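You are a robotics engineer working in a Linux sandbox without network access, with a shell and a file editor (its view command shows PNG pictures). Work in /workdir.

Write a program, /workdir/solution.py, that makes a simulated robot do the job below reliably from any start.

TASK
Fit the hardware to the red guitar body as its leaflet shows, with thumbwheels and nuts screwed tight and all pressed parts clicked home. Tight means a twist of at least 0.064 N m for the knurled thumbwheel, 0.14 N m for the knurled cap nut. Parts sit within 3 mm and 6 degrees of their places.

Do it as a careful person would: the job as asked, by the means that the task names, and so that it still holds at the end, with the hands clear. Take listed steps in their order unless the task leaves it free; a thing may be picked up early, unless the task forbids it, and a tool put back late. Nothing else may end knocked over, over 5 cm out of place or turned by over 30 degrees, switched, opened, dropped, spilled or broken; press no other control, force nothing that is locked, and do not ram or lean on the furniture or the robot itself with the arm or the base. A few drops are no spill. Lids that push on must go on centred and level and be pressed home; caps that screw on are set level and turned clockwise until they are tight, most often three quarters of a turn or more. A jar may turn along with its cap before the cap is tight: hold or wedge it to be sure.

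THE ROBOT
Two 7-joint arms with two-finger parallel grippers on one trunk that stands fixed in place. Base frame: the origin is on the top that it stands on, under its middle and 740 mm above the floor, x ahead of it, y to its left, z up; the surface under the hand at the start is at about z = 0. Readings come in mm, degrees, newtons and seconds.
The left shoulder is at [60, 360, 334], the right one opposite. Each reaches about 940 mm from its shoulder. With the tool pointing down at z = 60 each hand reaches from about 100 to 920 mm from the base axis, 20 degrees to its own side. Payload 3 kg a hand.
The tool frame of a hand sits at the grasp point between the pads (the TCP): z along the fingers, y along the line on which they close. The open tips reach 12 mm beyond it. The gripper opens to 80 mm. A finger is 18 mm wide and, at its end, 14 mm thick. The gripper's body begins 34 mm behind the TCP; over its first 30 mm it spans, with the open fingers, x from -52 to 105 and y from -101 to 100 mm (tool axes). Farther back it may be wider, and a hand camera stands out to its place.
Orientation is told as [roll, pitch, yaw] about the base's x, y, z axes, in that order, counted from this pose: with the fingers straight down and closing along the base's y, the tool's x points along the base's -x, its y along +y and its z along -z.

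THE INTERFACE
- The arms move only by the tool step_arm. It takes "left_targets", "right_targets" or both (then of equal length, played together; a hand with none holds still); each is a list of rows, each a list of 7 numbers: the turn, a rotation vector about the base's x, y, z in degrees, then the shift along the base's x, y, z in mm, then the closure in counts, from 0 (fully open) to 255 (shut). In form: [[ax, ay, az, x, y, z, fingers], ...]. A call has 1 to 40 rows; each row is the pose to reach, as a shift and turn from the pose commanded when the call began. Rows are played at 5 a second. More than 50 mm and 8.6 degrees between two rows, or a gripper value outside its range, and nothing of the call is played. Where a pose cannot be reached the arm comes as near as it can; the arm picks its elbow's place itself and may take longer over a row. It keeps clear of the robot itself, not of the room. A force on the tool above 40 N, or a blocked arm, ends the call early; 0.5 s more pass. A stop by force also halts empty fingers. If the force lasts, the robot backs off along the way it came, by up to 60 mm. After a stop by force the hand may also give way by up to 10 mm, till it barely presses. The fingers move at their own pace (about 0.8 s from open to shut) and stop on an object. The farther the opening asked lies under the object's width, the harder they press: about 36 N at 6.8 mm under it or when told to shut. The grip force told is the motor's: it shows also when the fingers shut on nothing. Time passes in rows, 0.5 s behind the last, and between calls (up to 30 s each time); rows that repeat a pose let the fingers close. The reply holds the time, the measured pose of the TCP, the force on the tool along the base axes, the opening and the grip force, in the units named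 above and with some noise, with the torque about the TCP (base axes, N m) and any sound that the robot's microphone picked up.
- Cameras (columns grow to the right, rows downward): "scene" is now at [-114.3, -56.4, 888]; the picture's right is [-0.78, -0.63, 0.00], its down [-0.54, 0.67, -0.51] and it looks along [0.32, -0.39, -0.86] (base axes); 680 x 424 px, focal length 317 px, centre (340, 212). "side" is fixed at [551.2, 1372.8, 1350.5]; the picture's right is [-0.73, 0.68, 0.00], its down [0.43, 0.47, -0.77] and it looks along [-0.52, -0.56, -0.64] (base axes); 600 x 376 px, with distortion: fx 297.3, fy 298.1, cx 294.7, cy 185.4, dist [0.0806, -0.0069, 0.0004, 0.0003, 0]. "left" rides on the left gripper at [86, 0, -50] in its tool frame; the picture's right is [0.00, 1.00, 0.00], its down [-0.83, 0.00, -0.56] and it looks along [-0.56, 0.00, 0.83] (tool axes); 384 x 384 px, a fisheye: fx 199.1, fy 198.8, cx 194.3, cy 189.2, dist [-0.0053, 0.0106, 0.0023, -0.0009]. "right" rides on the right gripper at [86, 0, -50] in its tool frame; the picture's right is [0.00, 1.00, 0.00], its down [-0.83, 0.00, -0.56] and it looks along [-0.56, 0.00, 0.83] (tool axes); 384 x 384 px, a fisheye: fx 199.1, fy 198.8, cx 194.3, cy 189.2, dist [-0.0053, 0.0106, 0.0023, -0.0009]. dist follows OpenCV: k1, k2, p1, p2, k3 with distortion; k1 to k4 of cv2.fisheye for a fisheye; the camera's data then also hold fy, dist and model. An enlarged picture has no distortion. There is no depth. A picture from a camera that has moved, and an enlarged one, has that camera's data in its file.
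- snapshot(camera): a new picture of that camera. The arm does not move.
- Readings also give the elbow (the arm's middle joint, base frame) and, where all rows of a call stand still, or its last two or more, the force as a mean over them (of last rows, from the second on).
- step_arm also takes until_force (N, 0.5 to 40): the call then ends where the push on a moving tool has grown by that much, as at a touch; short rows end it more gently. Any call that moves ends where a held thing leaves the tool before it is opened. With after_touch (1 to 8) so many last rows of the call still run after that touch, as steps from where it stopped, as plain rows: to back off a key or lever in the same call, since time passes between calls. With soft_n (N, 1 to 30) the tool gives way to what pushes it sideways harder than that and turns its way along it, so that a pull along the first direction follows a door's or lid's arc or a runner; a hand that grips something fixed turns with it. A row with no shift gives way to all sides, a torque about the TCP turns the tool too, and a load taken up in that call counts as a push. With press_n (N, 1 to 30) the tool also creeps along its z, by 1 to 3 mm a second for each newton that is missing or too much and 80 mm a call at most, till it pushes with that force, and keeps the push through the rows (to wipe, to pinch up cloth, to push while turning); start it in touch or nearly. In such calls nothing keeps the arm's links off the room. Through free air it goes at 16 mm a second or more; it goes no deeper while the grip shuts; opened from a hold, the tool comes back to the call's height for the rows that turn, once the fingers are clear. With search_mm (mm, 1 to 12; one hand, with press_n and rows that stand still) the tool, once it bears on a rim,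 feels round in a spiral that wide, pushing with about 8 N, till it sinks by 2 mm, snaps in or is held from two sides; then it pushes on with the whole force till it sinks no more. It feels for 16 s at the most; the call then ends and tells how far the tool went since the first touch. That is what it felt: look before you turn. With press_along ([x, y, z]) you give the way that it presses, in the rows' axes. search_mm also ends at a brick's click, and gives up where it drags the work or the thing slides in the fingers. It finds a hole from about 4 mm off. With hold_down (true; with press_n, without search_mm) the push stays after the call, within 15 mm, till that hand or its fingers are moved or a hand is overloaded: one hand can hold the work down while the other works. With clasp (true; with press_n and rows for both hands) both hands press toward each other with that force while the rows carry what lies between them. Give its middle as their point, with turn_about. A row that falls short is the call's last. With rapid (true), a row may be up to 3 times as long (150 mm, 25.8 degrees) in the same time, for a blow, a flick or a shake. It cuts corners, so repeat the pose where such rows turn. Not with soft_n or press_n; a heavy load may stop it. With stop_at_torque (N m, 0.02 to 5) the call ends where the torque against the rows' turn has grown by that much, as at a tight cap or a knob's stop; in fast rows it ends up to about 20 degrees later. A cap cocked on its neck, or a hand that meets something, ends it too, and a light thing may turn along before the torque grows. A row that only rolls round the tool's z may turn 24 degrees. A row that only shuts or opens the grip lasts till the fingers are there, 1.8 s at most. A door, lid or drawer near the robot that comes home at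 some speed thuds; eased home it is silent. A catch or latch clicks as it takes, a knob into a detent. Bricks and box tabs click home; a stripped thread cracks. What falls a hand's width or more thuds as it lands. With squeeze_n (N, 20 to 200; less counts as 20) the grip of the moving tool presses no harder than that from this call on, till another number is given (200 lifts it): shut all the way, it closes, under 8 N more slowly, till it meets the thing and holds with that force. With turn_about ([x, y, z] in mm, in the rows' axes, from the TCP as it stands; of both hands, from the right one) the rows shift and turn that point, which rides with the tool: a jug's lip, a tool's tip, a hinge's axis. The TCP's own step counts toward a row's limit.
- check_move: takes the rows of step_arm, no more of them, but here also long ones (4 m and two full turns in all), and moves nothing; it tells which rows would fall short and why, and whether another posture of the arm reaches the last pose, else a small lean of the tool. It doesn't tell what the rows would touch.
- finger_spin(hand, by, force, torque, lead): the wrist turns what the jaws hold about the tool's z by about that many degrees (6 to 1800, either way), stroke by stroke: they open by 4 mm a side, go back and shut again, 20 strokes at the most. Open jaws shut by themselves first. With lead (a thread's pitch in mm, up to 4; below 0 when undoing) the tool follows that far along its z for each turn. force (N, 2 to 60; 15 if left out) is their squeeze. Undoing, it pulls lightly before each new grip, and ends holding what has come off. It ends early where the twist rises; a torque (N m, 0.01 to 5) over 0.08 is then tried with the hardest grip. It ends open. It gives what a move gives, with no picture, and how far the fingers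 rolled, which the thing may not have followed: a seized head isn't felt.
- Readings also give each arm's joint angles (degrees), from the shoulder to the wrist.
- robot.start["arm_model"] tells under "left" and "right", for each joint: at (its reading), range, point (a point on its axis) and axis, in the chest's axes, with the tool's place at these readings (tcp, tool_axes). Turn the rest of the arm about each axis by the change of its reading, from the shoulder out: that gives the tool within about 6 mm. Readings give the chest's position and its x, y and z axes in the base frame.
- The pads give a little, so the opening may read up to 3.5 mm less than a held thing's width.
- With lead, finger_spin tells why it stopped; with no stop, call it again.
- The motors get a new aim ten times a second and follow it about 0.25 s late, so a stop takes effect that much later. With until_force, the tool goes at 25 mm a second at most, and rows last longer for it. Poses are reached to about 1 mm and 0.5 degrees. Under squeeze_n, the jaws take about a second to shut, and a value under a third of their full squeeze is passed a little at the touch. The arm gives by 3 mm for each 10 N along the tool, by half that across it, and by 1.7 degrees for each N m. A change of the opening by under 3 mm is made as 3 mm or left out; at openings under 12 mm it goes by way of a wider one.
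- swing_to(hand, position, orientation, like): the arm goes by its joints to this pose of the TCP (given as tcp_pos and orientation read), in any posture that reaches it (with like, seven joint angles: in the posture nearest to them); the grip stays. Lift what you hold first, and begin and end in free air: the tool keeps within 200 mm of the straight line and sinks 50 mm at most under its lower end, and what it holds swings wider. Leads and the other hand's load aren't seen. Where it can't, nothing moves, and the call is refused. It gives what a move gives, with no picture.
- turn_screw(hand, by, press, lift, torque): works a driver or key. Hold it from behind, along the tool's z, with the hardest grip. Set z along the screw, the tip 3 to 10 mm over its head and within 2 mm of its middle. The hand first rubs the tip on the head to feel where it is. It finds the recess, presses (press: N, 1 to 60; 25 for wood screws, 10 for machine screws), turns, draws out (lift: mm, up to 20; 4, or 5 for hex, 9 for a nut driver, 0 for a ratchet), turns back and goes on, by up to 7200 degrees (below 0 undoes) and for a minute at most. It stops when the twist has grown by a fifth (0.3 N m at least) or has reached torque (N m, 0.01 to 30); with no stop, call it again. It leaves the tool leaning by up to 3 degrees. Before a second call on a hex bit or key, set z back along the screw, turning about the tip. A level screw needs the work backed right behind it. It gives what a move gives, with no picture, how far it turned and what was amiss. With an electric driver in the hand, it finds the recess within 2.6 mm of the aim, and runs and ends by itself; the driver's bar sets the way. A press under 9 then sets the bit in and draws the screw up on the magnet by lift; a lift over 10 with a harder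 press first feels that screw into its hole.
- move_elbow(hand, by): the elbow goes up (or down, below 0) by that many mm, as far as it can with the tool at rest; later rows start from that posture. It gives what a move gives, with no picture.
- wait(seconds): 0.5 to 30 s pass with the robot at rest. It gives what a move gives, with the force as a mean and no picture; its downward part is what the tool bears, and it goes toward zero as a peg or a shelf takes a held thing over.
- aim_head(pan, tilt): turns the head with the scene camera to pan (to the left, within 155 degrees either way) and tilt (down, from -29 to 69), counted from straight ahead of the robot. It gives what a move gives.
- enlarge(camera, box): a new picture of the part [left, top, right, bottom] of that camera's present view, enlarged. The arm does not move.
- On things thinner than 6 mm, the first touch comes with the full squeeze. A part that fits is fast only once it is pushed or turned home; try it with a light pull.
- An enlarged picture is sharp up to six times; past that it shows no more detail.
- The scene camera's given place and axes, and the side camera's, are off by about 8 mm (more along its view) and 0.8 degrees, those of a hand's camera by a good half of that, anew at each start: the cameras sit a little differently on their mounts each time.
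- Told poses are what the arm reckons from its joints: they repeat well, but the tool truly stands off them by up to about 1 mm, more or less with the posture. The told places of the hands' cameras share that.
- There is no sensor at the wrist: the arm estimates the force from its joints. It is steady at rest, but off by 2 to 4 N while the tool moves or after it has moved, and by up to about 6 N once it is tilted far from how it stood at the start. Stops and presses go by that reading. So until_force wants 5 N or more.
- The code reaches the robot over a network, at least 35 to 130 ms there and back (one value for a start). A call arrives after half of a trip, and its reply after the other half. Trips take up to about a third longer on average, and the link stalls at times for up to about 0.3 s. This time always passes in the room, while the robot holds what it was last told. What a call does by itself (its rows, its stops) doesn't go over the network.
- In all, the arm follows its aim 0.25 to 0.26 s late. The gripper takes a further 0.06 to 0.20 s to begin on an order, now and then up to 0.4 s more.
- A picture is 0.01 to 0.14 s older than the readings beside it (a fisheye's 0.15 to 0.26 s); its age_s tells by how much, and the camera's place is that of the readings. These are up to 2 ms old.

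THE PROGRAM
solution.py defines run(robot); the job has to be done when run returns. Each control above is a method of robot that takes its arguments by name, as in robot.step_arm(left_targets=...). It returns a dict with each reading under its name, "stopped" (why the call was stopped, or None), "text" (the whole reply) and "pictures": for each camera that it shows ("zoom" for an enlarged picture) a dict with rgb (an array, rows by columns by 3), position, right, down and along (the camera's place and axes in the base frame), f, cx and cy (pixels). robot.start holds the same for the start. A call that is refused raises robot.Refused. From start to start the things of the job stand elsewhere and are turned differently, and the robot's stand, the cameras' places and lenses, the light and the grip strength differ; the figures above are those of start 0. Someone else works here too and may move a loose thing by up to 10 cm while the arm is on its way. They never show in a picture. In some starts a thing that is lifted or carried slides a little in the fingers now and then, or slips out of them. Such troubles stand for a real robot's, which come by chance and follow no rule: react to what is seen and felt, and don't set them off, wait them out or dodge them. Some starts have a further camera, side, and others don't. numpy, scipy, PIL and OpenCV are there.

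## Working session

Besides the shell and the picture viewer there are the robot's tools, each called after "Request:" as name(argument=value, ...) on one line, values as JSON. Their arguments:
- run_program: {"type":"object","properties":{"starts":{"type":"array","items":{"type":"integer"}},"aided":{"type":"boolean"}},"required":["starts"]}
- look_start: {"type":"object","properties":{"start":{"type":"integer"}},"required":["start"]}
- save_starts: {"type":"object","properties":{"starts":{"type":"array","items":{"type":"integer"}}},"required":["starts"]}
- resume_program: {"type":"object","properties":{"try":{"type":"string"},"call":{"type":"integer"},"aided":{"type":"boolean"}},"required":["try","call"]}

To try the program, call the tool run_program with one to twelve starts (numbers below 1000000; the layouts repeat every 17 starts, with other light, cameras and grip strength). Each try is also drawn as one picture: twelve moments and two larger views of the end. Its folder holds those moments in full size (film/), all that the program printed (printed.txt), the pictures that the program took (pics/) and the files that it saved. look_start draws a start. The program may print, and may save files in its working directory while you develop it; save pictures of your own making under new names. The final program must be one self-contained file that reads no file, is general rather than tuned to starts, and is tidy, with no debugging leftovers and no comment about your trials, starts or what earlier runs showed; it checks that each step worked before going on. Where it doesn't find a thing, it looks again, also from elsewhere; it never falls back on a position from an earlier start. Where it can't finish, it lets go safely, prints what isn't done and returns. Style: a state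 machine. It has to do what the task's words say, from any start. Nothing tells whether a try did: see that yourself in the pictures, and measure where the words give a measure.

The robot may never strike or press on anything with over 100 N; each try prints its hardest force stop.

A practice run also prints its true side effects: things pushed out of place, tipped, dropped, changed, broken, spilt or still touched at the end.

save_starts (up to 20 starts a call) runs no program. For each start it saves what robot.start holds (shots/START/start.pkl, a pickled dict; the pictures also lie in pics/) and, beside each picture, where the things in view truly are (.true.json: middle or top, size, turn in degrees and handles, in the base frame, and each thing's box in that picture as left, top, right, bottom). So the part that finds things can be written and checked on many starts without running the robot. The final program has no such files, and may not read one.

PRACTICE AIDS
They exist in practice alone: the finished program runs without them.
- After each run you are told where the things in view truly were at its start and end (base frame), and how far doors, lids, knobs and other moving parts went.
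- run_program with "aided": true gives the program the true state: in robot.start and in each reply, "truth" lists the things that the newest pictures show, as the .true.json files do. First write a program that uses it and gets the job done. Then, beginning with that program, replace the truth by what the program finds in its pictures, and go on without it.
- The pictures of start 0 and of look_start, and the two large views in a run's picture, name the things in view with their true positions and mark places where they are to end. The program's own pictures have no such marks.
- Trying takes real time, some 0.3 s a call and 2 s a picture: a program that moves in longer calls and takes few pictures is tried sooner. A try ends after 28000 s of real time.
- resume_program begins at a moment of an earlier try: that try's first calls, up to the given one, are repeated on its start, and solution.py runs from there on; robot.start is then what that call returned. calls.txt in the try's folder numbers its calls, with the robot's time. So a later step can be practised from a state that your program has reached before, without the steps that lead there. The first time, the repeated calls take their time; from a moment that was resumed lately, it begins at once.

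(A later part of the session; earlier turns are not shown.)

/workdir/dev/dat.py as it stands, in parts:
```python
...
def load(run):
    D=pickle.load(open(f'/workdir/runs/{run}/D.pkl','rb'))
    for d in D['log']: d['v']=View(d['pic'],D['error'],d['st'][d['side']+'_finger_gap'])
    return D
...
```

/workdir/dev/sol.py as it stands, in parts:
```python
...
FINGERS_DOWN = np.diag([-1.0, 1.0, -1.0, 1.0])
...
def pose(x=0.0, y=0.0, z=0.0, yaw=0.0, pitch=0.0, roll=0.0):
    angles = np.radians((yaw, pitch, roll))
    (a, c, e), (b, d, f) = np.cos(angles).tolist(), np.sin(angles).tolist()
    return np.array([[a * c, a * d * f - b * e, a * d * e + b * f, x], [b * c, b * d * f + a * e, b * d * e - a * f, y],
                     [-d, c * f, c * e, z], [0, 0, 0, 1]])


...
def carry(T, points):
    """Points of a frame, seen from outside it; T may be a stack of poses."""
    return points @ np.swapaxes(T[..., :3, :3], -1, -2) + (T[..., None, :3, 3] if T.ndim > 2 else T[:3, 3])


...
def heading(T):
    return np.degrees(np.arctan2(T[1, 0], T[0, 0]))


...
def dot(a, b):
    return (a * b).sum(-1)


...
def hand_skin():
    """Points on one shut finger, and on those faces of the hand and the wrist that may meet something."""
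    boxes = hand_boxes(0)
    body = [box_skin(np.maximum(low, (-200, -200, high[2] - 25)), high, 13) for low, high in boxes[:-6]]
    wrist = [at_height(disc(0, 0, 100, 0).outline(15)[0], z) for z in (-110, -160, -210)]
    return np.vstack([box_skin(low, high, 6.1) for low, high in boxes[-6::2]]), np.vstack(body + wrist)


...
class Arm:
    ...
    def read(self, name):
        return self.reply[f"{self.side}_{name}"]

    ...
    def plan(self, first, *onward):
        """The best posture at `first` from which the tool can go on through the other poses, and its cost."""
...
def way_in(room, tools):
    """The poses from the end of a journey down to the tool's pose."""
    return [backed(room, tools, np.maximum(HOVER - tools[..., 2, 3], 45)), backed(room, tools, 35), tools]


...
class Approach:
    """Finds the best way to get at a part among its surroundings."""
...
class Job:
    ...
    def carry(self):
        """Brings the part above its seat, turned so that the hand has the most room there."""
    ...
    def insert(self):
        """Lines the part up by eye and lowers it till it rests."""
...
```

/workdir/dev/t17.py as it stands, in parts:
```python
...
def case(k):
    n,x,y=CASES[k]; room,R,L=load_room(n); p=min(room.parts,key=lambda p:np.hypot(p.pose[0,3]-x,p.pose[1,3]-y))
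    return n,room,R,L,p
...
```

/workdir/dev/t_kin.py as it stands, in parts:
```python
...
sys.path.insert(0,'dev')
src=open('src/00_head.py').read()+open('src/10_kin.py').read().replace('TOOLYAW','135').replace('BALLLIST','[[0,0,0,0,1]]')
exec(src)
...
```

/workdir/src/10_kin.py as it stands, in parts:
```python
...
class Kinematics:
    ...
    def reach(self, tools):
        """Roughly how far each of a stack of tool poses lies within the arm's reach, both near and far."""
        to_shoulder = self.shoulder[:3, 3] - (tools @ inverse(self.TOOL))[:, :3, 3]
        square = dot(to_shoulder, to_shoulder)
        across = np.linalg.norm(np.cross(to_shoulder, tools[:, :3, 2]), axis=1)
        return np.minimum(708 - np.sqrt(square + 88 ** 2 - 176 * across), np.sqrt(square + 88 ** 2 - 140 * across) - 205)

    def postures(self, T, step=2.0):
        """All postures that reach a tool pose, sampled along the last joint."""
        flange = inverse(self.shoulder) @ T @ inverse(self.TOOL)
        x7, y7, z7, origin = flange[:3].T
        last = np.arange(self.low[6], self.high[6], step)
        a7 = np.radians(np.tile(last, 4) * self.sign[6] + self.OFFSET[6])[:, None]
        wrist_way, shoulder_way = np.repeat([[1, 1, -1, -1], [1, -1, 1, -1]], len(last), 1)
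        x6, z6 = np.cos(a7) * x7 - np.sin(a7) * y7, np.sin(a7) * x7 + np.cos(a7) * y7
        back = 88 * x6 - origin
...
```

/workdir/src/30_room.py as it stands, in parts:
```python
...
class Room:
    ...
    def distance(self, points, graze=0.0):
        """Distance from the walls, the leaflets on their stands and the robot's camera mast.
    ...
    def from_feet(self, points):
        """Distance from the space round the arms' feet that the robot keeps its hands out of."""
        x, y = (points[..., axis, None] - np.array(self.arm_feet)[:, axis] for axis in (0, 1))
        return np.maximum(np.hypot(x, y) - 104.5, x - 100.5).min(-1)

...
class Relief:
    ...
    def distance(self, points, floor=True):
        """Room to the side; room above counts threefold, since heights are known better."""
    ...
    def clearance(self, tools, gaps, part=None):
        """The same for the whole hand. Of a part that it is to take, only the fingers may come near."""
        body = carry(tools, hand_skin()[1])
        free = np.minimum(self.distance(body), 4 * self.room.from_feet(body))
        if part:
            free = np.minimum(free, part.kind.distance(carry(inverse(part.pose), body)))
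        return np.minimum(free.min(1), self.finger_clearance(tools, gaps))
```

```bash
cd /workdir; cat src/70_job.py
```

```text
# ---------------------------------------------------------------------------------- the job

State = Enum("State", "START FIND_GUITAR SURVEY CHOOSE LOCATE SEEK NUDGE PICK SET_DOWN CARRY INSERT SCREW SNAP "
                      "RELEASE PRESS CHECK RECOVER FINISH DONE")


class Job:
    """The state machine. Each state is the method of its name and returns the next state."""

    PATIENCE = 10        # setbacks that a seat may cost

    def __init__(self, robot):
        self.room, self.seats = Room(), leaflet()
        self.arms = right, left = Arm(robot, "right", self.room), Arm(robot, "left", self.room)
        right.other, left.other = left, right
        self.arm = right
        self.random = np.random.default_rng(0)
        self.surveys = self.idle_setbacks = 0
        self.seat = self.part = self.grasp = None
        self.held = None             # the part's pose in the tool frame, while it is in the hand
        self.first_sight = None      # that pose as the hand's camera saw it right after the grip
        self.place = None            # the seat's pose as the part is turned to go in, in the guitar's frame
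        self.guitar = None           # the guitar's pose as it was last seen from close above the seat
        self.lookout = None          # where to seek a part that is not where it was

    def run(self):
        state = State.START
        while state is not State.DONE:
            try:
                state = getattr(self, state.name.lower())()
            except Setback as setback:
                print(f"{state.name}{f' of the {self.part.kind.name}' if self.part else ''}: {setback}")
                if self.seat:
                    self.seat.setbacks += 1
                else:
                    self.idle_setbacks += 1
                hopeless = self.idle_setbacks > self.PATIENCE or (self.seat and self.seat.setbacks > 2 * self.PATIENCE)
                state = State.DONE if state is State.FINISH else State.FINISH if hopeless else State.RECOVER

    # -- finding things

    def start(self):
        """Takes the left hand up and out of the way."""
        left = self.arms[1]
        T = left.tool
        T[0, 3], T[2, 3] = min(T[0, 3], 400), 420
        left.move(T)
        self.park(left)
        return State.FIND_GUITAR

    def find_guitar(self):
        for x, y, z in ((400, -300, 380), (380, -80, 420), (340, -420, 450), (400, 150, 420)):
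            if self.arm.go(pose(x, y, z, pitch=24) @ FINGERS_DOWN):
                view = self.arm.look((x - 20, y, GUITAR_TOP), 450)
                rough = spot_guitar(view)
                if rough is not None:
                    self.room.guitar, _, _ = fit_guitar([view], GUITAR_CAVITIES, rough, self.arm.error)
                    self.calibrate(self.arm, [view])
                    return State.SURVEY
        raise Setback("the guitar is not in sight")

    def survey(self):
        """Looks over the whole bench for the parts that are still to be fitted."""
        self.take_up(self.arms[0])
        shift = np.array([(0, 0), (-60, 80), (45, 130)][self.surveys % 3])
        self.surveys += 1
        views = self.look_over(self.viewpoints() + (*shift, 0))
        centre, half = carry(self.room.guitar, np.array([-35.0, 110, 0])), (400, 565)
        self.take_stock(views, centre, half)
        self.room.clutter = find_clutter(views, self.room, centre, half)
        return State.CHOOSE

    def seek(self):
        """Looks from several sides round the place where a part was."""
        self.take_up(self.arms[0])
        points = self.viewpoints()
        distances = np.linalg.norm(points[:, :2] - self.lookout[:2], axis=1)
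        views = self.look_over([(*self.lookout[:2], 0), *points[np.argsort(distances)[:3]]])
        self.take_stock(views, self.lookout, 150)
        return State.CHOOSE

    def choose(self):
        """Takes the next seat of the leaflet, and the part for it that is easiest to get."""
        self.seat = self.part = None
        missing = {seat.kind for seat in self.seats if not seat.part}
        self.seat = next((seat for seat in self.seats if not seat.part and seat.setbacks <= self.PATIENCE
                          and seat.needs not in missing), None)
        if not self.seat:
            return State.FINISH
        parts = [part for part in self.room.parts if part.kind is self.seat.kind and not part.fitted]
        if not parts:
            self.seat.setbacks += 4
            return State.SURVEY
        options = [(choose_grasp(self.arms, self.room, part, self.random), part) for part in parts]
        self.grasp, self.part = min(options, key=lambda option: option[0].cost if option[0] else np.inf)
        if not self.grasp:
            self.seat.setbacks += 3
            raise Setback("the hand cannot get at it")
        return State.LOCATE

    def locate(self):
        """Goes above the part and finds exactly where it lies."""
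        arm, part, kind = self.grasp.arm, self.part, self.part.kind
        self.take_up(arm)
        arm.travel(self.grasp.posture)
        arm.set_gap(self.grasp.gap)
        views = [self.look_at_bench(carry(part.pose, kind.body.top * UP), kind.radius + 16)]
        steps = np.arange(-6, 6.1, 0.8)
        turns = np.arange(-6, 6.1, 1.5) if kind.symmetry else [0]
        T = best_pose(views, kind.shape, part.pose @ offsets(x=steps, y=steps, yaw=turns))
        T = fit_shape(views, kind.shape, T, T, (2, 2, 0, 0, 0, 3 * bool(kind.symmetry)))
        if agreement(views[0], kind.shape, T) < 0.4:
            print(f"The {kind.name} is not where it was.")
            self.seat.setbacks += 1
            self.room.parts.remove(part)
            self.lookout = part.pose[:3, 3]
            return State.SEEK
        arm.glide(raised(T @ self.grasp.tool, 35))
        views.append(self.look_at_bench(carry(T, kind.body.top * UP), kind.radius + 10))
        part.pose = fit_shape(views, kind.shape, T, T, (2, 2, 0.7, 0, 0, 3 * bool(kind.symmetry)))
        if agreement(views[1], kind.shape, part.pose) < 0.3:
            raise Setback("it does not look right from close by")
        return State.PICK if self.grasp.push is None else State.NUDGE

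    # -- moving parts

    def nudge(self):
        """Pushes the part out of its corner."""
        arm, part = self.arm, self.part
        self.reach_down()
        shift = pose(*part.pose[:3, :3] @ self.grasp.push)
        start = arm.tool
        arm.move(shift @ start, pace=5, until_force=12)
        self.lookout = part.pose[:3, 3] + arm.tool[:3, 3] - start[:3, 3]
        arm.glide(pose(*-2 * unit(shift[:3, 3]), 0) @ arm.tool)
        arm.rise(HOVER)
        self.seat.setbacks += 1
        return State.SEEK

    def pick(self):
        arm, part, grasp = self.arm, self.part, self.grasp
        self.reach_down()
        arm.set_gap(0)
        if not self.is_holding():
            raise Setback(f"the fingers shut to {arm.read('finger_gap')} mm")
        self.held = self.first_sight = gripped(part, grasp, arm.tool)
        self.first_sight, _ = self.see_held()
        arm.load = carry(self.held, np.vstack([at_height(part.kind.body.outline(25)[0], z) for z in (0, part.kind.height)]))
        arm.rise(max(HOVER, arm.tool[2, 3] + 45))
        return State.CARRY if grasp.square else State.SET_DOWN

    def set_down(self):
        """Puts the part in a roomy place, from where it can be taken squarely."""
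        arm, part = self.arm, self.part
        posture, spot = choose_spot(arm, self.arms[0], self.room, part, self.held, self.grasp.gap)
        if spot is None:
            raise Setback("there is no free place for it")
        arm.travel(posture)
        self.follow_slide()
        arm.glide(raised(spot @ inverse(self.held), 8))
        arm.move(raised(spot @ inverse(self.held), -1.5), pace=1.5, until_force=8)
        self.let_go(self.grasp.gap)
        part.pose = spot
        arm.rise(HOVER)
        self.seat.setbacks += 1
        return State.CHOOSE

    def carry(self):
        """Brings the part above its seat, turned so that the hand has the most room there."""
        arm, seat = self.arm, self.seat
        places = seat.pose @ offsets(yaw=seat.kind.turns(15))
        tools = self.room.guitar @ raised(places, seat.catch) @ inverse(self.held)
        relief = Relief(self.room, (self.room.guitar @ seat.pose)[:3, 3], self.part)
        costs = crowding(relief.clearance(raised(tools, 1), self.grasp.grip.width + 4))
        _, posture, self.place = cheapest(arm, list(zip(costs, tools, places)))
        if posture is None:
            raise Setback("the arm does not reach its seat")
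        arm.travel(posture)
        self.guitar = self.room.guitar
        return State.INSERT

    # -- fitting parts

    def insert(self):
        """Lines the part up by eye and lowers it till it rests."""
        arm, seat = self.arm, self.seat
        arm.ease(raised(self.seated_tool(), seat.entry + 12), within=0.6)
        self.follow_slide()
        self.see_guitar()
        seated = self.seated_tool()
        arm.ease(raised(seated, seat.entry + 3), pace=10)
        arm.snapped = False
        arm.move(raised(seated, max(-3, GUITAR_TOP + 12.7 - seated[2, 3])), pace=1.5, until_force=9)
        highest = seat.catch + min(2.5, (seat.entry - seat.catch) / 2)
        if self.height() > highest:
            arm.press(12, rows=5, search_mm=4)
        if self.height() > highest or not self.is_holding():
            raise Setback(f"it sticks {self.height():.1f} mm above its seat")
        return State.SCREW if seat.torque else State.SNAP if seat.press and seat.kind is not RING else State.RELEASE

    def snap(self):
        """Pushes the held part home."""
        for force in (12, 20, 27):
            if not self.arm.snapped:
                self.arm.press(force)
        return State.RELEASE

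    def screw(self):
        """Spins the wheel or nut down its thread till it is tight, keeping the hand on the thread's axis."""
        arm, seat, gap = self.arm, self.seat, self.grasp.grip.width + 8
        if self.held is not None:
            self.let_go(gap)
        axis = self.guitar @ seat.pose
        for _ in range(12):
            tool = pose(*axis[:3, 3] + (self.grasp.grip.tips + 13.5) * UP, yaw=heading(arm.tool @ FINGERS_DOWN)) @ FINGERS_DOWN
            if arm.kinematics.room_to_limits(arm.joints)[()] < 2.5:
                arm.rise(HOVER)
                _, posture, tool = cheapest(arm, [(0, T, T) for T in tool @ offsets(yaw=range(0, 360, 30))])
                arm.travel(posture)
                arm.ease(raised(tool, 22))
            arm.ease(tool, pace=8, within=0.35)
            stopped = arm.call("finger_spin", hand=arm.side, by=540, force=30, torque=seat.torque, lead=0.8)
            arm.set_gap(gap)
            if "twist" in (stopped or ""):
                return State.CHECK
        raise Setback("it does not get tight")

    def release(self):
        self.let_go(max(12.5, self.grasp.grip.width + 4))
        return State.PRESS if self.seat.press and not self.arm.snapped else State.CHECK

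    def press(self):
        """Presses the part home from above with the fingertips."""
        arm, seat = self.arm, self.seat
        x, y, yaw, gap = seat.press
        arm.rise(HOVER)
        arm.set_gap(gap)
        spot = self.guitar @ self.place @ pose(x, y, seat.kind.height + 12, yaw=yaw)
        tools = spot @ offsets(yaw=range(0, 360, 180 if gap else 30)) @ FINGERS_DOWN
        _, posture, tool = cheapest(arm, [(0, T, T) for T in tools])
        if posture is None:
            raise Setback("the arm does not reach its seat")
        arm.travel(posture)
        arm.ease(raised(tool, 9))
        arm.move(raised(tool, -3), pace=1.5, until_force=9)
        for force in (14, 22, 30):
            if not arm.snapped:
                arm.press(force)
        arm.relax()
        if not arm.snapped:
            raise Setback("it does not snap home")
        return State.CHECK

    def check(self):
        """Looks whether the part sits in its place."""
        arm, seat, kind = self.arm, self.seat, self.seat.kind
        arm.rise(arm.tool[2, 3] + 35)
        arm.set_gap(70)
        self.part.pose, self.part.fitted = self.room.guitar @ self.place, True
        self.see_guitar()
        seated = self.guitar @ self.place
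        view = arm.look(carry(seated, kind.height / 2 * UP), kind.radius + 10)
        shape = Assembly([(kind.shape, self.place)], [])
        T = best_pose([view], shape, self.guitar @ offsets(z=np.arange(-4, 8.1, 0.5)))
        T = fit_shape([view], shape, T, seated, (0.3, 0.3, 3, 1, 1, bool(kind.symmetry)))
        high, sure = (inverse(seated) @ T @ self.place)[2, 3], agreement(view, shape, T)
        print(f"Step {seat.step}: the {kind.name} is fitted ({high:+.1f} mm, {sure:.2f}).")
        seat.part = self.part
        arm.rise(HOVER)
        return State.CHOOSE

    # -- getting out of trouble

    def recover(self):
        """Gets the hand clear after a setback, and goes on from what it then holds."""
        arm = self.arm
        if self.room.guitar is None or not arm.calibrated:
            return State.START if arm is self.arms[0] else State.CHOOSE
        if self.held is not None and self.is_holding():
            arm.rise(HOVER)
            return State.CARRY if self.grasp.square and self.seat.setbacks % 3 and self.seat.setbacks <= self.PATIENCE else State.SET_DOWN
        lost, self.lookout = self.held is not None, arm.tool[:3, 3]
        self.let_go(max(self.grasp.gap if self.grasp else 0, arm.read("finger_gap")))
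        arm.rise(HOVER)
        if lost:
            self.room.parts.remove(self.part)
        return State.SEEK if self.part else State.CHOOSE if self.surveys else State.SURVEY

    def finish(self):
        undone = [seat.kind.name for seat in self.seats if not seat.part]
        print("Not done: " + ", ".join(undone) if undone else "All the hardware is fitted.")
        self.arm.rise(HOVER)
        self.park(self.arm)
        return State.DONE

    # -- what the states share

    def park(self, arm):
        places = ((220, 660, 400, 60),) if arm.side == "left" else ((330, -400, 720, 0), (300, -330, 600, 0))
        if not arm.go(*(pose(*place) @ FINGERS_DOWN for place in places)):
            raise Setback(f"the {arm.side} arm cannot be parked")

    def take_up(self, arm):
        """Goes on with this arm, with the other one out of its way."""
        if arm is not self.arm:
            self.park(self.arm)
            self.arm = arm
        if not arm.calibrated:
            self.calibrate(arm, [])

    def calibrate(self, arm, views):
        """Finds the error of a hand's camera on the guitar; the first arm also fixes the guitar's pose."""
        guitar, known = self.room.guitar, arm.other.calibrated
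        for x, y, z, yaw, pitch in ((0, 0, 220, 0, 10), (0, 30, 140, -80, 0), (0, -60, 140, 80, 0), (0, 0, 200, 150, 10),
                                    (0, 0, 200, -150, 10), (0, 60, 110, 0, 0), (-20, -60, 110, 0, 0)):
            if arm.go(guitar @ pose(x, y, z, yaw=yaw, pitch=pitch) @ FINGERS_DOWN):
                views.append(arm.look(carry(guitar, np.array([-10.0, y, 0])), 0.8 * z))
        filled = [seat.pose[:3, 3] for seat in self.seats if seat.part]
        cavities = [cavity for cavity in GUITAR_CAVITIES if all(cavity.distance(point) > 0 for point in filled)]
        if len(views) < 2 or not cavities:
            raise Setback(f"the {arm.side} camera does not see enough of the guitar")
        guitar, error, share = fit_guitar(views, cavities, guitar, arm.error, known)
        if share < 0.5:
            raise Setback(f"the {arm.side} camera does not make out the guitar's cavities")
        self.room.guitar, arm.error, arm.calibrated = guitar, error, True

    def viewpoints(self):
        """Points of the bench round the guitar, row by row in a zigzag."""
        columns = (290, 150, -10, -175, -330)
        points = np.array([(x, y, -GUITAR_TOP) for row, y in enumerate((-370, -220, -60, 100, 265, 440))
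                           for x in columns[::1 if row % 2 else -1] if abs(x) > 100 or abs(y) > 150])
        points = carry(self.room.guitar, points)
        from_feet = np.linalg.norm(points[:, None, :2] - self.room.arm_feet, axis=2).min(1)
        return points[(self.room.distance(points + 100 * UP) > -15) & (from_feet > 100)]

    def look_over(self, points):
        self.arm.set_gap(80)
        return [self.look_at_bench(point, 140) for point in points if self.arm.face(point, 380)]

    def look_at_bench(self, point, half):
        view = self.arm.look(point, half)
        view.cover(carry(self.room.guitar, at_height(GUITAR_OUTLINE, 0)))
        return view

    def take_stock(self, views, centre, half):
        """Renews what is known of the loose parts in a rectangle of the bench."""
        wanted = Counter(seat.kind for seat in self.seats if not seat.part)
        beyond = [part for part in self.room.parts
                  if not part.fitted and (np.abs(part.pose[:2, 3] - centre[:2]) > np.subtract(half, 30)).any()]
        sightings = find_parts(views, self.room, centre, half, wanted)
        self.room.parts = [part for part in self.room.parts if part.fitted] + sift(sightings + beyond, wanted)

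    def reach_down(self):
        """Lowers the hand to the chosen grasp."""
        arm, T = self.arm, self.part.pose.copy()
        T[2, 3] = round(T[2, 3] / 7) * 7 if T[2, 3] < 18 else T[2, 3]
        tool = T @ self.grasp.tool
        arm.ease(raised(tool, 30), within=0.35)
        arm.move(tool, pace=10, until_force=10)
        arm.settle()
        if np.linalg.norm(arm.tool[:3, 3] - tool[:3, 3]) > 2:
            raise Setback("the hand did not get down to it")

    def is_holding(self):
        width = self.grasp.grip.width
        return max(1.2, width - 4.5) < self.arm.read("finger_gap") < width + 2.5

    def see_held(self):
        """The part's pose in the hand as the camera sees it, and how sure that is."""
        kind = self.part.kind
        view = self.arm.look(carry(self.arm.tool @ self.first_sight, kind.height / 2 * UP), kind.radius + 6)
        T = fit_shape([view], kind.shape, view.tool @ self.first_sight, view.tool,
                      (1, 0.4, 1, 0.5, 2, bool(kind.symmetry)), (2, 1.2, 0.7, 0.4))
        return inverse(view.tool) @ T, agreement(view, kind.shape, T)

    def follow_slide(self):
        """Takes account of how the part has slid in the fingers."""
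        if not self.is_holding():
            raise Setback("it has slipped out of the fingers")
        sight, sure = self.see_held()
        slide = sight @ inverse(self.first_sight)
        if np.linalg.norm(sight[:3, 3] - self.first_sight[:3, 3]) > 0.8 or lean(slide) > 1.5:
            self.held, self.first_sight = slide @ self.held, sight

    def see_guitar(self):
        """Finds the guitar anew round the seat, as this posture's camera sees it."""
        guitar = self.room.guitar
        view = self.arm.look((guitar @ self.place)[:3, 3], 75)
        fitted = [(part.kind.shape, inverse(guitar) @ part.pose) for part in self.room.parts if part.fitted]
        in_hand = [] if self.held is None else [(self.part.kind.shape, inverse(guitar) @ view.tool @ self.held)]
        scene = Assembly([(Shape(GUITAR_FIXTURES.blocks[:-4], GUITAR_CAVITIES), np.eye(4)), *fitted], in_hand)
        self.guitar = fit_shape([view], scene, guitar, guitar @ self.place, (1, 1, 0.7, 0.1, 0.1, 0.2))

    def seated_tool(self):
        return self.guitar @ self.place @ inverse(self.held)

    def height(self):
        """How high the held part is above its seat."""
        return self.arm.tool[2, 3] - self.seated_tool()[2, 3]

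    def let_go(self, gap):
        self.arm.relax()
        self.arm.set_gap(gap)
        self.held, self.arm.load = None, np.zeros((0, 3))


def gripped(part, grasp, tool):
    """A part's pose in the tool frame once the fingers have centred it and turned it along their pads."""
    held = inverse(tool) @ part.pose
    grip = grasp.grip
    middle = carry(held, np.array([grip.x, grip.y, grip.tips]))
    if part.kind.symmetry:
        across = (held @ pose(yaw=grip.yaw))[:3, 1]
        skew = np.degrees(np.cross(across, (0, np.sign(across[1]), 0)))
        held = pose(*middle) @ twist((0, 0, 0, *skew)) @ pose(*-middle) @ held
    return pose(y=-middle[1]) @ held


def run(robot):
    Job(robot).run()
```

```bash
cd /workdir; cat dev/harness.py dev/build.py dev/sl.sh dev/par2.sh; cat dev/t17.py; cat dev/t16.py; ls dev; nproc; free -g
```

```text
# runs the job with logging
import sys,traceback,time,os,re,pickle
sys.path.insert(0,'/workdir/dev')
os.environ.setdefault('OMP_NUM_THREADS','1')
import sol
from sol import *
from tap import Tap
from pfit import draw
cv2.setNumThreads(1)
np.set_printoptions(suppress=True,linewidth=200,precision=2)
N=int(re.search(r'start(\d+)',os.getcwd()).group(1)) if 'start' in os.getcwd() else -1
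def vec(T): return np.r_[T[:3,3],Rotation.from_matrix(T[:3,:3]).as_rotvec(degrees=True)]
class Stop(Exception): pass
def main(robot,stop_at=None,keep=False,prepare=None):
    so=sys.stdout; sys.stdout=open('log.txt','w',buffering=1); t0=time.time(); tap=Tap(robot,keep); job=Job(tap); cur=['']
    fit0=sol.fit_shape
    def fit(views,shape,start,frame,spread,*a):
        T=fit0(views,shape,start,frame,spread,*a)
        if cur[0] not in('SURVEY','SEEK'):
            who=sys._getframe(1).f_code.co_name; v=views[-1]
            print('      #%d %s d'%(tap.n,who),vec(inverse(frame)@T@inverse(start)@frame),'%.2f'%agreement(v,shape,T))
            cv2.imwrite('o%04d_%s.jpg'%(tap.n,who),draw(v,shape,T))
        return T
    sol.fit_shape=fit
    for st in State:
        if st.name=='DONE': continue
        def wrap(st=st,f=getattr(job,st.name.lower())):
            cur[0]=tap.tag=st.name
            if st.name==stop_at: raise Stop
            tap.f.write('== %s\n'%st.name); x=''
            if st.name=='LOCATE': g=job.grasp; x='%s at %s %s c%d %s tilt%d q%s'%(job.part.kind.name,job.part.pose[:3,3].round(),g.arm.side,g.cost,'square' if g.square else 'relay' if g.push is None else 'push%s'%g.push.round(),180-lean(g.tool),g.posture.round())
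            if st.name in('SNAP','SCREW','RELEASE') and job.held is not None: x='h%.1f snapped=%s'%(job.height(),job.arm.snapped)
            print('  [%d %.0fs cpu%.0f] %s %s'%(tap.n,tap.last['clock'],time.process_time(),st.name,x))
            if st.name in('CHOOSE','SURVEY','SEEK'):
                try: pickle.dump(dict(room=job.room,seats=job.seats,errors=[a.error for a in job.arms],cal=[a.calibrated for a in job.arms],side=job.arm.side,surveys=job.surveys,lookout=job.lookout,state=st.name),open('s%04d.pkl'%tap.n,'wb'))
                except Exception as e: print('no pickle',e)
            r=f()
            if st.name in('SURVEY','SEEK'): print('   stock:',' '.join('%s(%d,%d,%d)%.2f'%(p.kind.name.split()[-1][:5],*p.pose[:3,3].round(),p.score) for p in job.room.parts if not p.fitted))
            return r
        setattr(job,st.name.lower(),wrap)
    try:
        if prepare: prepare(job)
        job.run()
    except Stop: pass
    except Exception: traceback.print_exc(file=sys.stdout)
    if keep: tap.save(G=job.room.guitar,error=job.arms[0].error)
    sys.stdout=so
    print('done %d/20, setbacks %d, %.0f s, real %.0f, cpu %.0f'%(sum(bool(s.part) for s in job.seats),sum(s.setbacks for s in job.seats),tap.last['clock'],time.time()-t0,time.process_time()))
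import glob
open('/workdir/dev/sol.py','w').write(''.join(open(f).read() for f in sorted(glob.glob('/workdir/src/*.py'))))
#!/bin/bash
# short log: one line per seat
python3 - "$@" <<'P'
import sys,re
for d in sys.argv[1:]:
    print('=====',d); line=''
    for l in open('/workdir/runs/%s/log.txt'%d):
        l=l.rstrip()
        m=re.match(r'  \[(\d+) (\d+)s cpu\d+\] (\w+) ?(.*)',l)
        if m:
            n,t,s,x=m.groups()
            if s=='CHOOSE': 
                if line: print(line)
                line='%s/%ss'%(n,t)
            elif s=='LOCATE': line+=' '+re.sub(r' q\[.*','',x).replace(' at ',' ').replace('. ',' ').replace('  ',' ')
            elif s in('SNAP','SCREW','RELEASE'): line+=' %s:%s'%(s[:3],x.replace(' snapped=False','').replace(' snapped=True','!'))
            elif s in('SEEK','SURVEY','RECOVER','SET_DOWN','NUDGE','PRESS','FINISH'): line+=' %s@%s'%(s,n)
        elif l.startswith('      #') or l.startswith('   stock'): pass
        elif l.startswith('Step'): line+=' OK'+l[l.index('fitted')+6:] if 'fitted' in l else l
        else: line+=' <<%s>>'%l[:200]
    print(line)
P
#!/bin/bash
# par2.sh script items...: splits the items over two cores
export OMP_NUM_THREADS=1 OPENBLAS_NUM_THREADS=1
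s=$1; shift; a=(); b=(); i=0; for x in "$@"; do if ((i++%2)); then b+=($x); else a+=($x); fi; done
python3 $s ${a[@]} > /tmp/o1 2>&1 & python3 $s ${b[@]} > /tmp/o2 2>&1; wait; cat /tmp/o1 /tmp/o2 | sort -n -s
# the planner on listed hard parts
import sys,time; sys.path.insert(0,"/workdir/dev")
from t16 import *
CASES=[(2,116,-473),(7,197,-421),(10,188,-395),(13,210,-453),(0,187,-374),(3,182,-397),(2,506,-305),(4,454,-406),(10,516,-462),(11,512,-49),(11,525,-260),(14,522,-381),(15,500,-562),(12,515,63),(3,500,-566),(14,678,-628),(5,519,-260),(6,502,-262),(6,405,-102),(13,433,-289),(9,507,-183),(11,676,-354),(9,656,-629),(12,398,114)]
def case(k):
    n,x,y=CASES[k]; room,R,L=load_room(n); p=min(room.parts,key=lambda p:np.hypot(p.pose[0,3]-x,p.pose[1,3]-y))
    return n,room,R,L,p
if __name__=='__main__':
  for k in map(int,sys.argv[1:]):
    n,room,R,L,p=case(k); t0=time.time(); ds=[]
    for it in range(7):
        g=Approach((R,L),room,p,np.random.default_rng(it)).choose(); d=describe(room,p,g); ds.append(d)
        if it==0: cv2.imwrite('pics/case_%02d.png'%k,top(room,p,g,half=140,s=1.0,label='%d %s'%(n,d)))
        if g is None or g.push is None: break
        p.pose=p.pose@pose(*g.push*(1-3*(not g.drag)/np.linalg.norm(g.push)))
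    print(k,'L%d %.0fs'%(n,time.time()-t0),' -> '.join(ds),flush=True)
# the planner over whole layouts, in the leaflet's order
import sys,time; sys.path.insert(0,"/workdir/dev")
from dat import *
from fake import *
from drawp import top
import sol
cv2.setNumThreads(1); np.set_printoptions(precision=0)
def load_room(n):
    raw=pickle.load(open('dev/rooms/%d.raw'%n,'rb')); r=Fake(n); room,R,L=arms(r); K={k.name:k for k in vars(sol).values() if isinstance(k,Kind)}
    room.guitar=raw['G']; room.clutter=raw['clutter']; room.parts=[Part(K[k],T,s) for k,T,s in raw['parts']]
    for A in(R,L): A.rest=np.array(A.PARKED[A.side],float); A.swing(A.rest)
    R.swing(R.plan(room.guitar@pose(30,-60,100)@FINGERS_DOWN)[0])
    for p in room.parts: p.pose[2,3]=p.kind.rest
    return room,R,L
def describe(room,p,g):
    nm=p.kind.name.split()[-1]; xy='(%d,%d)'%tuple(p.pose[:2,3])
    if g is None: return 'NONE %s %s'%(nm,xy)
    b='' if g.push is not None else ' b%.1f'%max(bite(g.grip,inverse(g.grip.frame@pose(yaw=t))@g.tool) for t in([0] if p.kind.symmetry else [heading(g.tool@FINGERS_DOWN)]))
    b+=' g%d'%g.gap if g.grip is None or g.gap>g.grip.width+12 else ''
    return '%s%s %s%s c%d t%d cl%.1f%s'%(nm,xy,g.arm.side[0],'' if g.square else ('-drag%d' if g.drag else '-push%d')%np.linalg.norm(g.push) if g.push is not None else '-relay',g.cost,180-lean(g.tool),Relief(room,p.pose[:3,3],p).clearance((p.pose@g.tool)[None],g.gap,p)[0],b)
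if __name__=='__main__':
  for n in map(int,sys.argv[1:]):
    room,R,L=load_room(n); rng=np.random.default_rng(0); t0=time.time(); out=[]; k=0
    for seat in leaflet():
        for it in range(4):
            opts=[(Approach((R,L),room,p,rng).choose(),p) for p in room.parts if p.kind is seat.kind and not p.fitted]
            if not opts: out.append('missing '+seat.kind.name); p=None; break
            g,p=min(opts,key=lambda o:o[0].cost if o[0] else 1e9); d=describe(room,p,g)
            if g is None or g.cost>560 or g.push is not None: cv2.imwrite('pics/hard_%02d_%d.png'%(n,k),top(room,p,g,label='%d %s'%(n,d))); k+=1
            if g is None or not g.square or g.cost>300: out.append(d)
            if g is None or g.push is None: break
            p.pose=p.pose@pose(*g.push*(1-3*(not g.drag)/np.linalg.norm(g.push)))
        if p: p.pose=room.guitar@seat.pose; p.fitted=True
    print(n,'%.0fs'%(time.time()-t0),'; '.join(out),flush=True)
__pycache__
build.py
common.py
dat.py
drawp.py
ef.py
exp.py
fake.py
g.npy
g50.npy
gfit.py
gfit2.py
gfit50.py
grid.py
harness.py
kin.py
lg.sh
mech1.py
mktruth.py
mont.py
ortho0.py
par.sh
par2.sh
pfit.py
pins.py
rooms
sl.sh
sol.py
sph.py
t1.py
t10.py
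t11.py
t12.py
t13.py
t14.py
t15.py
t16.py
t17.py
t18.py
t19.py
t2.py
t20.py
t3.py
t4.py
t5.py
t6.py
t7.py
t8.py
t9.py
t_kin.py
tap.py
truth.pkl
truthparts.py
x.py
2
               total        used        free      shared  buff/cache   available
Mem:               3           0           3           0           0           3
Swap:              0           0           0
```

```bash
cd /workdir; cat dev/fake.py; cat dev/t20.py; ls runs | tail -40
```

```text
# kinematic stand-in for planning tests
import pickle,numpy as np
from sol import *
class Fake:
    class Refused(Exception): pass
    def __init__(s,n):
        s.start=pickle.load(open(f'/workdir/shots/{n}/start.pkl','rb')); s.st=dict(s.start); s.n=0
    def swing_to(s,hand,position,orientation,like):
        s.st=dict(s.st); s.st[hand+'_tcp_pos']=position; s.st[hand+'_orientation']=orientation; s.st[hand+'_joint angles']=like; s.n+=1
        return s.st
def arms(r):
    room=Room(); R=Arm(r,'right',room); L=Arm(r,'left',room); R.other=L; L.other=R
    return room,R,L
import sys,time; sys.path.insert(0,"/workdir/dev")
from t17 import *
np.set_printoptions(precision=2,suppress=True)
n,room,R,L,p=case(0); room.guitar=None; rng=np.random.default_rng(0); K=R.kinematics; D=[]
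for i in range(2500):
    r,z=rng.uniform(100,330),rng.choice([15,50,140]); a=rng.uniform(-100,0)
    tilt=twist((0,0,0,rng.normal(0,15),rng.uniform(-10,55),0))
    T=pose(60,-360,yaw=a)@pose(r,0,z)@tilt@pose(yaw=180+rng.normal(0,40))@FINGERS_DOWN
    if room.from_feet(carry(T,hand_skin()[1])).min()<0: continue
    q=K.postures(T,3); q=q[np.abs(q[:,4])<115]
    c=R.clearance(q,travelling=False).max() if len(q) else -99
    F=(T@inverse(K.TOOL))[:3,3]-K.shoulder[:3,3]; u=unit(F[:2])
    D.append((c,K.reach(T[None])[0],np.hypot(*F[:2]),F[2],-T[:2,2]@u,abs(T[0,2]*u[1]-T[1,2]*u[0]),T[2,2]))
D=np.array(D); np.save('/tmp/D.npy',D); ok=D[:,0]>3
print(len(D),ok.mean(),'proxy>3 acc',((D[:,1]>3)==ok).mean(),'false ok',((D[:,1]>3)&~ok).mean(),'false no',((D[:,1]<=3)&ok).mean())
m=(D[:,1]>3)&(D[:,0]>-60)&(D[:,0]<18)
for cols in([2],[2,3],[2,4],[2,3,4],[2,3,4,5]):
    X=np.c_[np.ones(len(D)),D[:,cols]]; w=np.linalg.lstsq(X[m],D[m,0],rcond=None)[0]; P=np.minimum(X@w,D[:,1])
    print(cols,w,'rms',np.std((X@w-D[:,0])[m]).round(1),'false ok',((P>3)&~ok).mean().round(3),'false no',((P<=3)&ok).mean().round(3))
for lo in range(160,320,10):
    s=(D[:,2]>lo)&(D[:,2]<=lo+10); print(lo,s.sum(),ok[s].mean().round(2),ok[s&(D[:,1]>3)].mean().round(2),end=' | ')
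018_start5
018_start7
018_start9
019_start0
019_start1
019_start13
020_start13
020_start3
020_start5
020_start9
021_start102
021_start103
021_start104
021_start105
021_start106
021_start107
021_start108
021_start109
021_start110
021_start111
021_start112
021_start113
022_start114
022_start115
022_start116
022_start117
022_start118
023_start0
023_start3
023_start5
023_start7
024_start0
025_start0
026_start0
027_start12
027_start2
028_start12
029_start14
030_start14
031_start14
```

```bash
cd /workdir; python3 - <<'E'
import numpy as np
np.set_printoptions(precision=2,suppress=True,linewidth=200)
D=np.load('/tmp/D.npy'); ok=D[:,0]>3
# columns: c, proxy, radius, Fz, outward lean, side lean, zz
for lo in range(140,320,10):
    s=(D[:,2]>lo)&(D[:,2]<=lo+10)
    out=[]
    for a,b in((-400,-200),(-200,-150),(-150,-100),(-100,-50),(-50,50)):
        t=s&(D[:,3]>a)&(D[:,3]<=b); out.append('%3d:%.2f'%(t.sum(),ok[t].mean() if t.any() else 0))
    print(lo,out)
E
cat dev/t19.py
```

```text
140 ['  0:0.00', '  0:0.00', '  0:0.00', '  0:0.00', '  0:0.00']
150 ['  0:0.00', '  0:0.00', '  0:0.00', '  3:0.00', '  1:0.00']
160 ['  0:0.00', '  0:0.00', '  2:0.00', '  4:0.00', '  7:0.00']
170 ['  0:0.00', '  0:0.00', '  5:0.20', '  6:0.00', ' 11:0.00']
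180 ['  0:0.00', '  0:0.00', '  2:1.00', '  7:0.29', ' 10:0.00']
190 ['  0:0.00', '  1:0.00', ' 14:0.64', '  9:0.33', '  3:0.00']
200 ['  0:0.00', '  1:1.00', ' 15:0.67', '  8:0.88', ' 11:0.00']
210 ['  0:0.00', '  0:0.00', ' 11:0.82', '  7:0.86', ' 15:0.00']
220 ['  0:0.00', '  1:1.00', ' 18:0.61', ' 20:0.60', ' 14:0.00']
230 ['  0:0.00', '  0:0.00', ' 20:0.75', ' 14:0.71', ' 23:0.00']
240 ['  0:0.00', '  1:0.00', ' 28:0.68', ' 12:0.58', ' 15:0.00']
250 ['  0:0.00', '  4:0.75', ' 24:0.79', ' 34:0.41', ' 29:0.07']
260 ['  0:0.00', ' 10:0.70', ' 30:0.90', ' 26:0.85', ' 26:0.15']
270 ['  1:1.00', ' 16:0.88', ' 50:0.98', ' 30:0.87', ' 29:0.59']
280 ['  1:1.00', ' 10:0.90', ' 34:1.00', ' 25:1.00', ' 31:0.77']
290 ['  5:1.00', ' 17:1.00', ' 37:1.00', ' 20:1.00', ' 41:0.98']
300 ['  2:1.00', '  7:1.00', ' 39:1.00', ' 21:1.00', ' 23:1.00']
310 ['  3:1.00', ' 25:1.00', ' 26:1.00', ' 20:1.00', ' 30:1.00']
import sys,time; sys.path.insert(0,"/workdir/dev")
from t17 import *
np.set_printoptions(precision=1,suppress=True)
n,room,R,L,p=case(int(sys.argv[1])); A=Approach((R,L),room,p,np.random.default_rng(0))
for arm in (R,L):
  for f in (A.slanted,A.nudges):
    gs=sorted(f(arm),key=lambda g:g.cost); print(arm.side,f.__name__,len(gs))
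    for g in gs[:7]:
        T=p.pose@g.tool; W=way_in(room,T); e=Rotation.from_matrix((T@FINGERS_DOWN)[:3,:3]).as_euler('ZYX',degrees=True)
        print('   c%d'%g.cost,T[:3,3],e,'gap%d'%g.gap,'cl%.1f'%A.relief.clearance(T[None],g.gap,p)[0],'reach',arm.kinematics.reach(np.array(W)),'post',[int((np.abs(arm.kinematics.postures(w)[:,4])<115).sum()) for w in W],[round(float(arm.clearance(q,travelling=k==0).max())) if len(q:=arm.kinematics.postures(w)) else None for k,w in enumerate(W)],'plan %.0f'%arm.plan(*W)[1], '' if g.push is None else p.pose[:3,:3]@g.push)
```

```bash
cd /workdir; python3 - <<'E'
import re
p='src/10_kin.py'; s=open(p).read()
old=s[s.index("        square = dot(to_shoulder, to_shoulder)"):s.index("    def postures")]
new='''        across = np.linalg.norm(np.cross(to_shoulder, tools[:, :3, 2]), axis=1)
        far = 708 - np.sqrt(dot(to_shoulder, to_shoulder) + 88 ** 2 - 176 * across)
        near = np.linalg.norm(to_shoulder[:, :2], axis=1) - np.interp(to_shoulder[:, 2], (40, 110), (272, 200))
        return np.minimum(far, near / 4)

'''
s=s.replace(old,new); open(p,'w').write(s)
E
python3 dev/build.py; OMP_NUM_THREADS=1 python3 dev/t19.py 0; dev/par2.sh dev/t17.py 0 1 2 3 4 5
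```

```text
right slanted 191
   c11016 [ 149.8 -450.7   16. ] [ 99.9 -33.9  -0. ] gap80 cl-7.2 reach [ 3.5 11.8  8. ] post [30, 2, 2] [-94, -56, -49] plan inf 
   c11361 [ 145.6 -457.5   15.9] [ 99.9 -31.3  -0. ] gap80 cl-7.4 reach [2.5 9.9 7.2] post [19, 0, 0] [-90, None, -113] plan inf 
   c15743 [ 123.5 -515.4   17.3] [-110.4   10.7    0. ] gap80 cl-0.1 reach [-11.9  -6.9  -0.6] post [0, 8, 26] [None, -78, -50] plan inf 
   c15931 [ 123.7 -515.1   17.2] [-110.7   10.8    0. ] gap80 cl-0.2 reach [-12.   -6.8  -0.5] post [0, 8, 26] [None, -78, -52] plan inf 
   c18809 [ 126.9 -506.6   18.9] [-110.3   14.8    0. ] gap76 cl-4.6 reach [-11.1  -5.4   0.6] post [0, 0, 20] [None, -83, -84] plan inf 
   c19120 [ 126.3 -506.9   19. ] [-110.6   14.8    0. ] gap75 cl-4.8 reach [-11.1  -5.4   0.5] post [0, 0, 20] [None, -83, -84] plan inf 
   c21620 [ 113.  -483.1   18.7] [ 97.8 -23.7  -0. ] gap40 cl-12.7 reach [-1.9  2.5  3.9] post [2, 0, 0] [-83, -108, -100] plan inf 
right nudges 675
   c245 [ 162.  -448.4   25.1] [140.3 -26.   -7.9] gap80 cl15.3 reach [2.8 5.8 6.8] post [11, 0, 0] [-31, None, -66] plan inf [55.  26.5 -0. ]
   c245 [ 162.  -448.7   24.7] [140.2 -26.8  -7.7] gap80 cl15.7 reach [4.1 7.1 7.5] post [16, 0, 0] [-34, None, -70] plan inf [55.8 22.4 -0. ]
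   c246 [ 159.9 -445.7   24.8] [144.1 -26.8  -7.8] gap80 cl5.7 reach [3.4 6.3 6.8] post [17, 0, 0] [-28, None, -64] plan inf [55.5 21.9 -0. ]
   c251 [ 165.1 -453.2   25.8] [133.4 -25.8  -7.8] gap80 cl12.3 reach [2.7 6.  7.4] post [10, 0, 0] [-44, None, -71] plan inf [49.9 31.2 -0. ]
   c261 [ 152.8 -458.6   26.9] [146.1 -25.3 -10.6] gap80 cl11.6 reach [2.8 5.8 7.3] post [18, 0, 0] [-40, None, -76] plan inf [46.2 20.5 -0. ]
   c287 [ 143.  -466.6   17.8] [131.5 -25.7   3.3] gap0 cl11.5 reach [2.6 6.4 6.1] post [12, 0, 0] [-38, -99, -63] plan inf [39.7 22.6 -0. ]
   c312 [ 143.5 -466.2   17. ] [139.1 -26.5   3.3] gap0 cl6.0 reach [2.8 7.2 6.4] post [17, 0, 0] [-34, -89, -59] plan inf [39.2 23.1 -0. ]
left slanted 193
   c260245 [ 155.  -415.2   16.9] [19.9 56.  -0. ] gap41 cl-53.6 reach [27.4 16.1  7.6] post [38, 33, 27] [34, -10, -30] plan inf 
   c489018 [  97.9 -562.3   16.8] [55.5 42.9 -0. ] gap80 cl-31.2 reach [-58.2 -55.7 -57.5] post [0, 0, 0] [None, None, None] plan inf 
   c492596 [ 152.5 -418.8   19.4] [19.9 49.6 -0. ] gap41 cl-81.4 reach [29.2 17.8  9.6] post [42, 34, 30] [20, -18, -24] plan inf 
   c512183 [ 116.6 -528.4   20.2] [-114.8  -13.8    0. ] gap80 cl-32.6 reach [-79.7 -66.8 -64.2] post [0, 0, 0] [None, None, None] plan inf 
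   c515627 [ 112.  -538.2   21. ] [-118.6  -19.     0. ] gap80 cl-34.2 reach [-75.3 -64.9 -63.3] post [0, 0, 0] [None, None, None] plan inf 
   c526378 [ 120.2 -520.9   16.9] [68.2 11.  -0. ] gap80 cl-34.8 reach [-81.2 -66.5 -63.5] post [0, 0, 0] [None, None, None] plan inf 
   c536913 [ 100.  -557.5   17.5] [55.4 35.2 -0. ] gap79 cl-33.0 reach [-64.1 -59.4 -60.4] post [0, 0, 0] [None, None, None] plan inf 
left nudges 691
   c32115 [ 153.4 -480.2   35.1] [166.3 -21.7  25. ] gap76 cl-9.6 reach [-13.  -11.1 -12.8] post [0, 9, 0] [None, -14, None] plan inf [-4.1 -4.4  0. ]
   c36136 [ 151.8 -481.8   35.7] [165.1 -21.9  25. ] gap77 cl-7.1 reach [-16.9 -14.4 -15.8] post [0, 0, 0] [None, None, None] plan inf [-3.9 -4.6  0. ]
   c37370 [ 153.4 -478.5   32.6] [166.2 -25.4  24.5] gap65 cl-5.1 reach [-18.5 -16.2 -17.8] post [0, 0, 0] [None, None, None] plan inf [-0.7 -9.4  0. ]
   c43364 [ 151.7 -479.3   33.3] [165.  -24.4  24.3] gap65 cl-6.1 reach [-20.3 -17.5 -18.8] post [0, 0, 0] [None, None, None] plan inf [-2.1 -8.6  0. ]
   c49527 [ 196.6 -400.6   17.2] [128.1  -5.2   5.9] gap80 cl-13.9 reach [-15.8   3.2   7.6] post [0, 34, 31] [None, 25, 6] plan inf [-9.9  9.9 -0. ]
   c54962 [ 196.  -400.1   16.6] [128.7  -3.1   6.6] gap79 cl-20.8 reach [-7.1 11.5 15.7] post [26, 37, 36] [14, 22, 4] plan 171 [-15.7  24.9  -0. ]
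   c60035 [ 195.7 -399.9   16.4] [129.   -2.4   6.9] gap79 cl-23.3 reach [-3.9 14.6 18.6] post [29, 37, 36] [13, 21, 3] plan 165 [-17.2  23.2  -0. ]
0 L2 14s NONE bridge (116,-473)
1 L7 39s bridge(197,-421) l-drag30 c926 t4 cl16.6 g69 -> bridge(201,-451) r-relay c823 t53 cl2.5 b4.2
2 L10 24s bridge(188,-395) r-drag84 c906 t21 cl7.1 g80 -> bridge(190,-480) r-relay c463 t30 cl5.8 b6.5
3 L13 50s thumbwheel(210,-453) l-push23 c984 t1 cl5.5 g80 -> thumbwheel(200,-471) r-push32 c1131 t40 cl7.5 g0 -> thumbwheel(204,-501) r-push64 c945 t25 cl9.7 g0 -> thumbwheel(185,-559) r-relay c462 t5 cl6.0 b5.0
4 L0 3s battery(187,-374) l-relay c648 t11 cl5.1 b4.7 g74
5 L3 16s battery(182,-397) l-relay c772 t12 cl3.8 b3.4
```

```bash
cd /workdir; python3 - <<'E'
p='src/10_kin.py'; s=open(p).read()
old=s[s.index("        across = np.linalg.norm(np.cross(to_shoulder"):s.index("    def postures")]
new='''        square = dot(to_shoulder, to_shoulder) + 88 ** 2
        across = np.linalg.norm(np.cross(to_shoulder, tools[:, :3, 2]), axis=1)
        beside = np.linalg.norm(to_shoulder[:, :2], axis=1) - np.interp(to_shoulder[:, 2], (40, 110), (272, 200))
        return np.min([708 - np.sqrt(square - 176 * across), np.sqrt(square - 140 * across) - 205, beside / 4], 0)

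'''
s=s.replace(old,new); open(p,'w').write(s)
E
python3 dev/build.py; OMP_NUM_THREADS=1 python3 dev/t19.py 0 | grep -A7 "right nudges"; cat > dev/t21.py <<'E'
import sys,time; sys.path.insert(0,"/workdir/dev")
from t17 import *
np.set_printoptions(precision=1,suppress=True,linewidth=200)
n,room,R,L,p=case(0); print(p.pose[:3,3],heading(p.pose)); A=Approach((R,L),room,p,np.random.default_rng(0))
rng=np.random.default_rng(0); res=[]
for i in range(6000):
    s=rng.uniform(-44,44); tilt=rng.uniform(10,65); b=rng.uniform(-70,40); yaw=rng.uniform(-180,180)
    T=p.pose@pose(s,0,22); T[:3,:3]=np.eye(3)
    T=T@pose(yaw=b,pitch=tilt)@pose(yaw=yaw)@FINGERS_DOWN
    body=carry(T,hand_skin()[1])
    if room.from_feet(body).min()<0 or room.distance(body).min()<0 or body[:,2].min()<0: continue
    q=R.kinematics.postures(T,3)
    if not len(q): continue
    c=R.clearance(q,travelling=False); k=c.argmax()
    if c[k]>0: res.append((s,tilt,b,yaw,c[k],*q[k],R.kinematics.reach(T[None])[0],R.plan(*way_in(room,T))[1]))
res=np.array(res); print(len(res)); print(res[np.argsort(res[:,1])][::max(1,len(res)//40)])
E
OMP_NUM_THREADS=1 python3 dev/t21.py
```

```text
right nudges 696
   c256 [ 115.2 -480.    27.1] [128.1 -32.2  12.9] gap0 cl5.7 reach [6.3 8.4 5.2] post [66, 8, 5] [-55, -52, -58] plan inf [41.3 30.3 -0. ]
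   c285 [ 117.6 -476.3   28.2] [134.5 -36.5  12.1] gap0 cl7.6 reach [ 9.4 15.6 11. ] post [69, 20, 13] [-56, -44, -49] plan inf [39.  37.5 -0. ]
   c289 [ 119.5 -476.5   28.1] [145.2 -38.8  12. ] gap0 cl6.0 reach [ 7.1 15.2 10.8] post [70, 20, 16] [-36, -42, -59] plan inf [39.7 34.1 -0. ]
   c290 [ 115.5 -479.3   27.6] [129.6 -33.9  13.2] gap0 cl8.6 reach [ 7.9 13.5  9.8] post [68, 13, 9] [-57, -56, -53] plan inf [36.5 34.8 -0. ]
   c295 [ 168.  -442.4   21.8] [139.2 -29.   -5.6] gap80 cl7.2 reach [7.1 5.8 2.4] post [61, 3, 0] [-33, -65, -77] plan inf [39.4 16.8 -0. ]
   c299 [ 149.5 -459.8   23. ] [146.  -29.1  -6.7] gap74 cl11.7 reach [7.2 6.6 3. ] post [58, 4, 0] [-45, -56, -91] plan inf [34.8 13.6 -0. ]
   c309 [ 158.7 -448.8   16.8] [142.  -29.1   0.4] gap80 cl5.5 reach [7.4 5.1 2.4] post [64, 4, 4] [-29, -81, -65] plan inf [35.4 16.9 -0. ]
[ 116.3 -473.5    0. ] 59.9275584895193
0Traceback (most recent call last):
  File "/workdir/dev/t21.py", line 16, in <module>
    res=np.array(res); print(len(res)); print(res[np.argsort(res[:,1])][::max(1,len(res)//40)])
                                                             ~~~^^^^^
IndexError: too many indices for array: array is 1-dimensional, but 2 were indexed
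```

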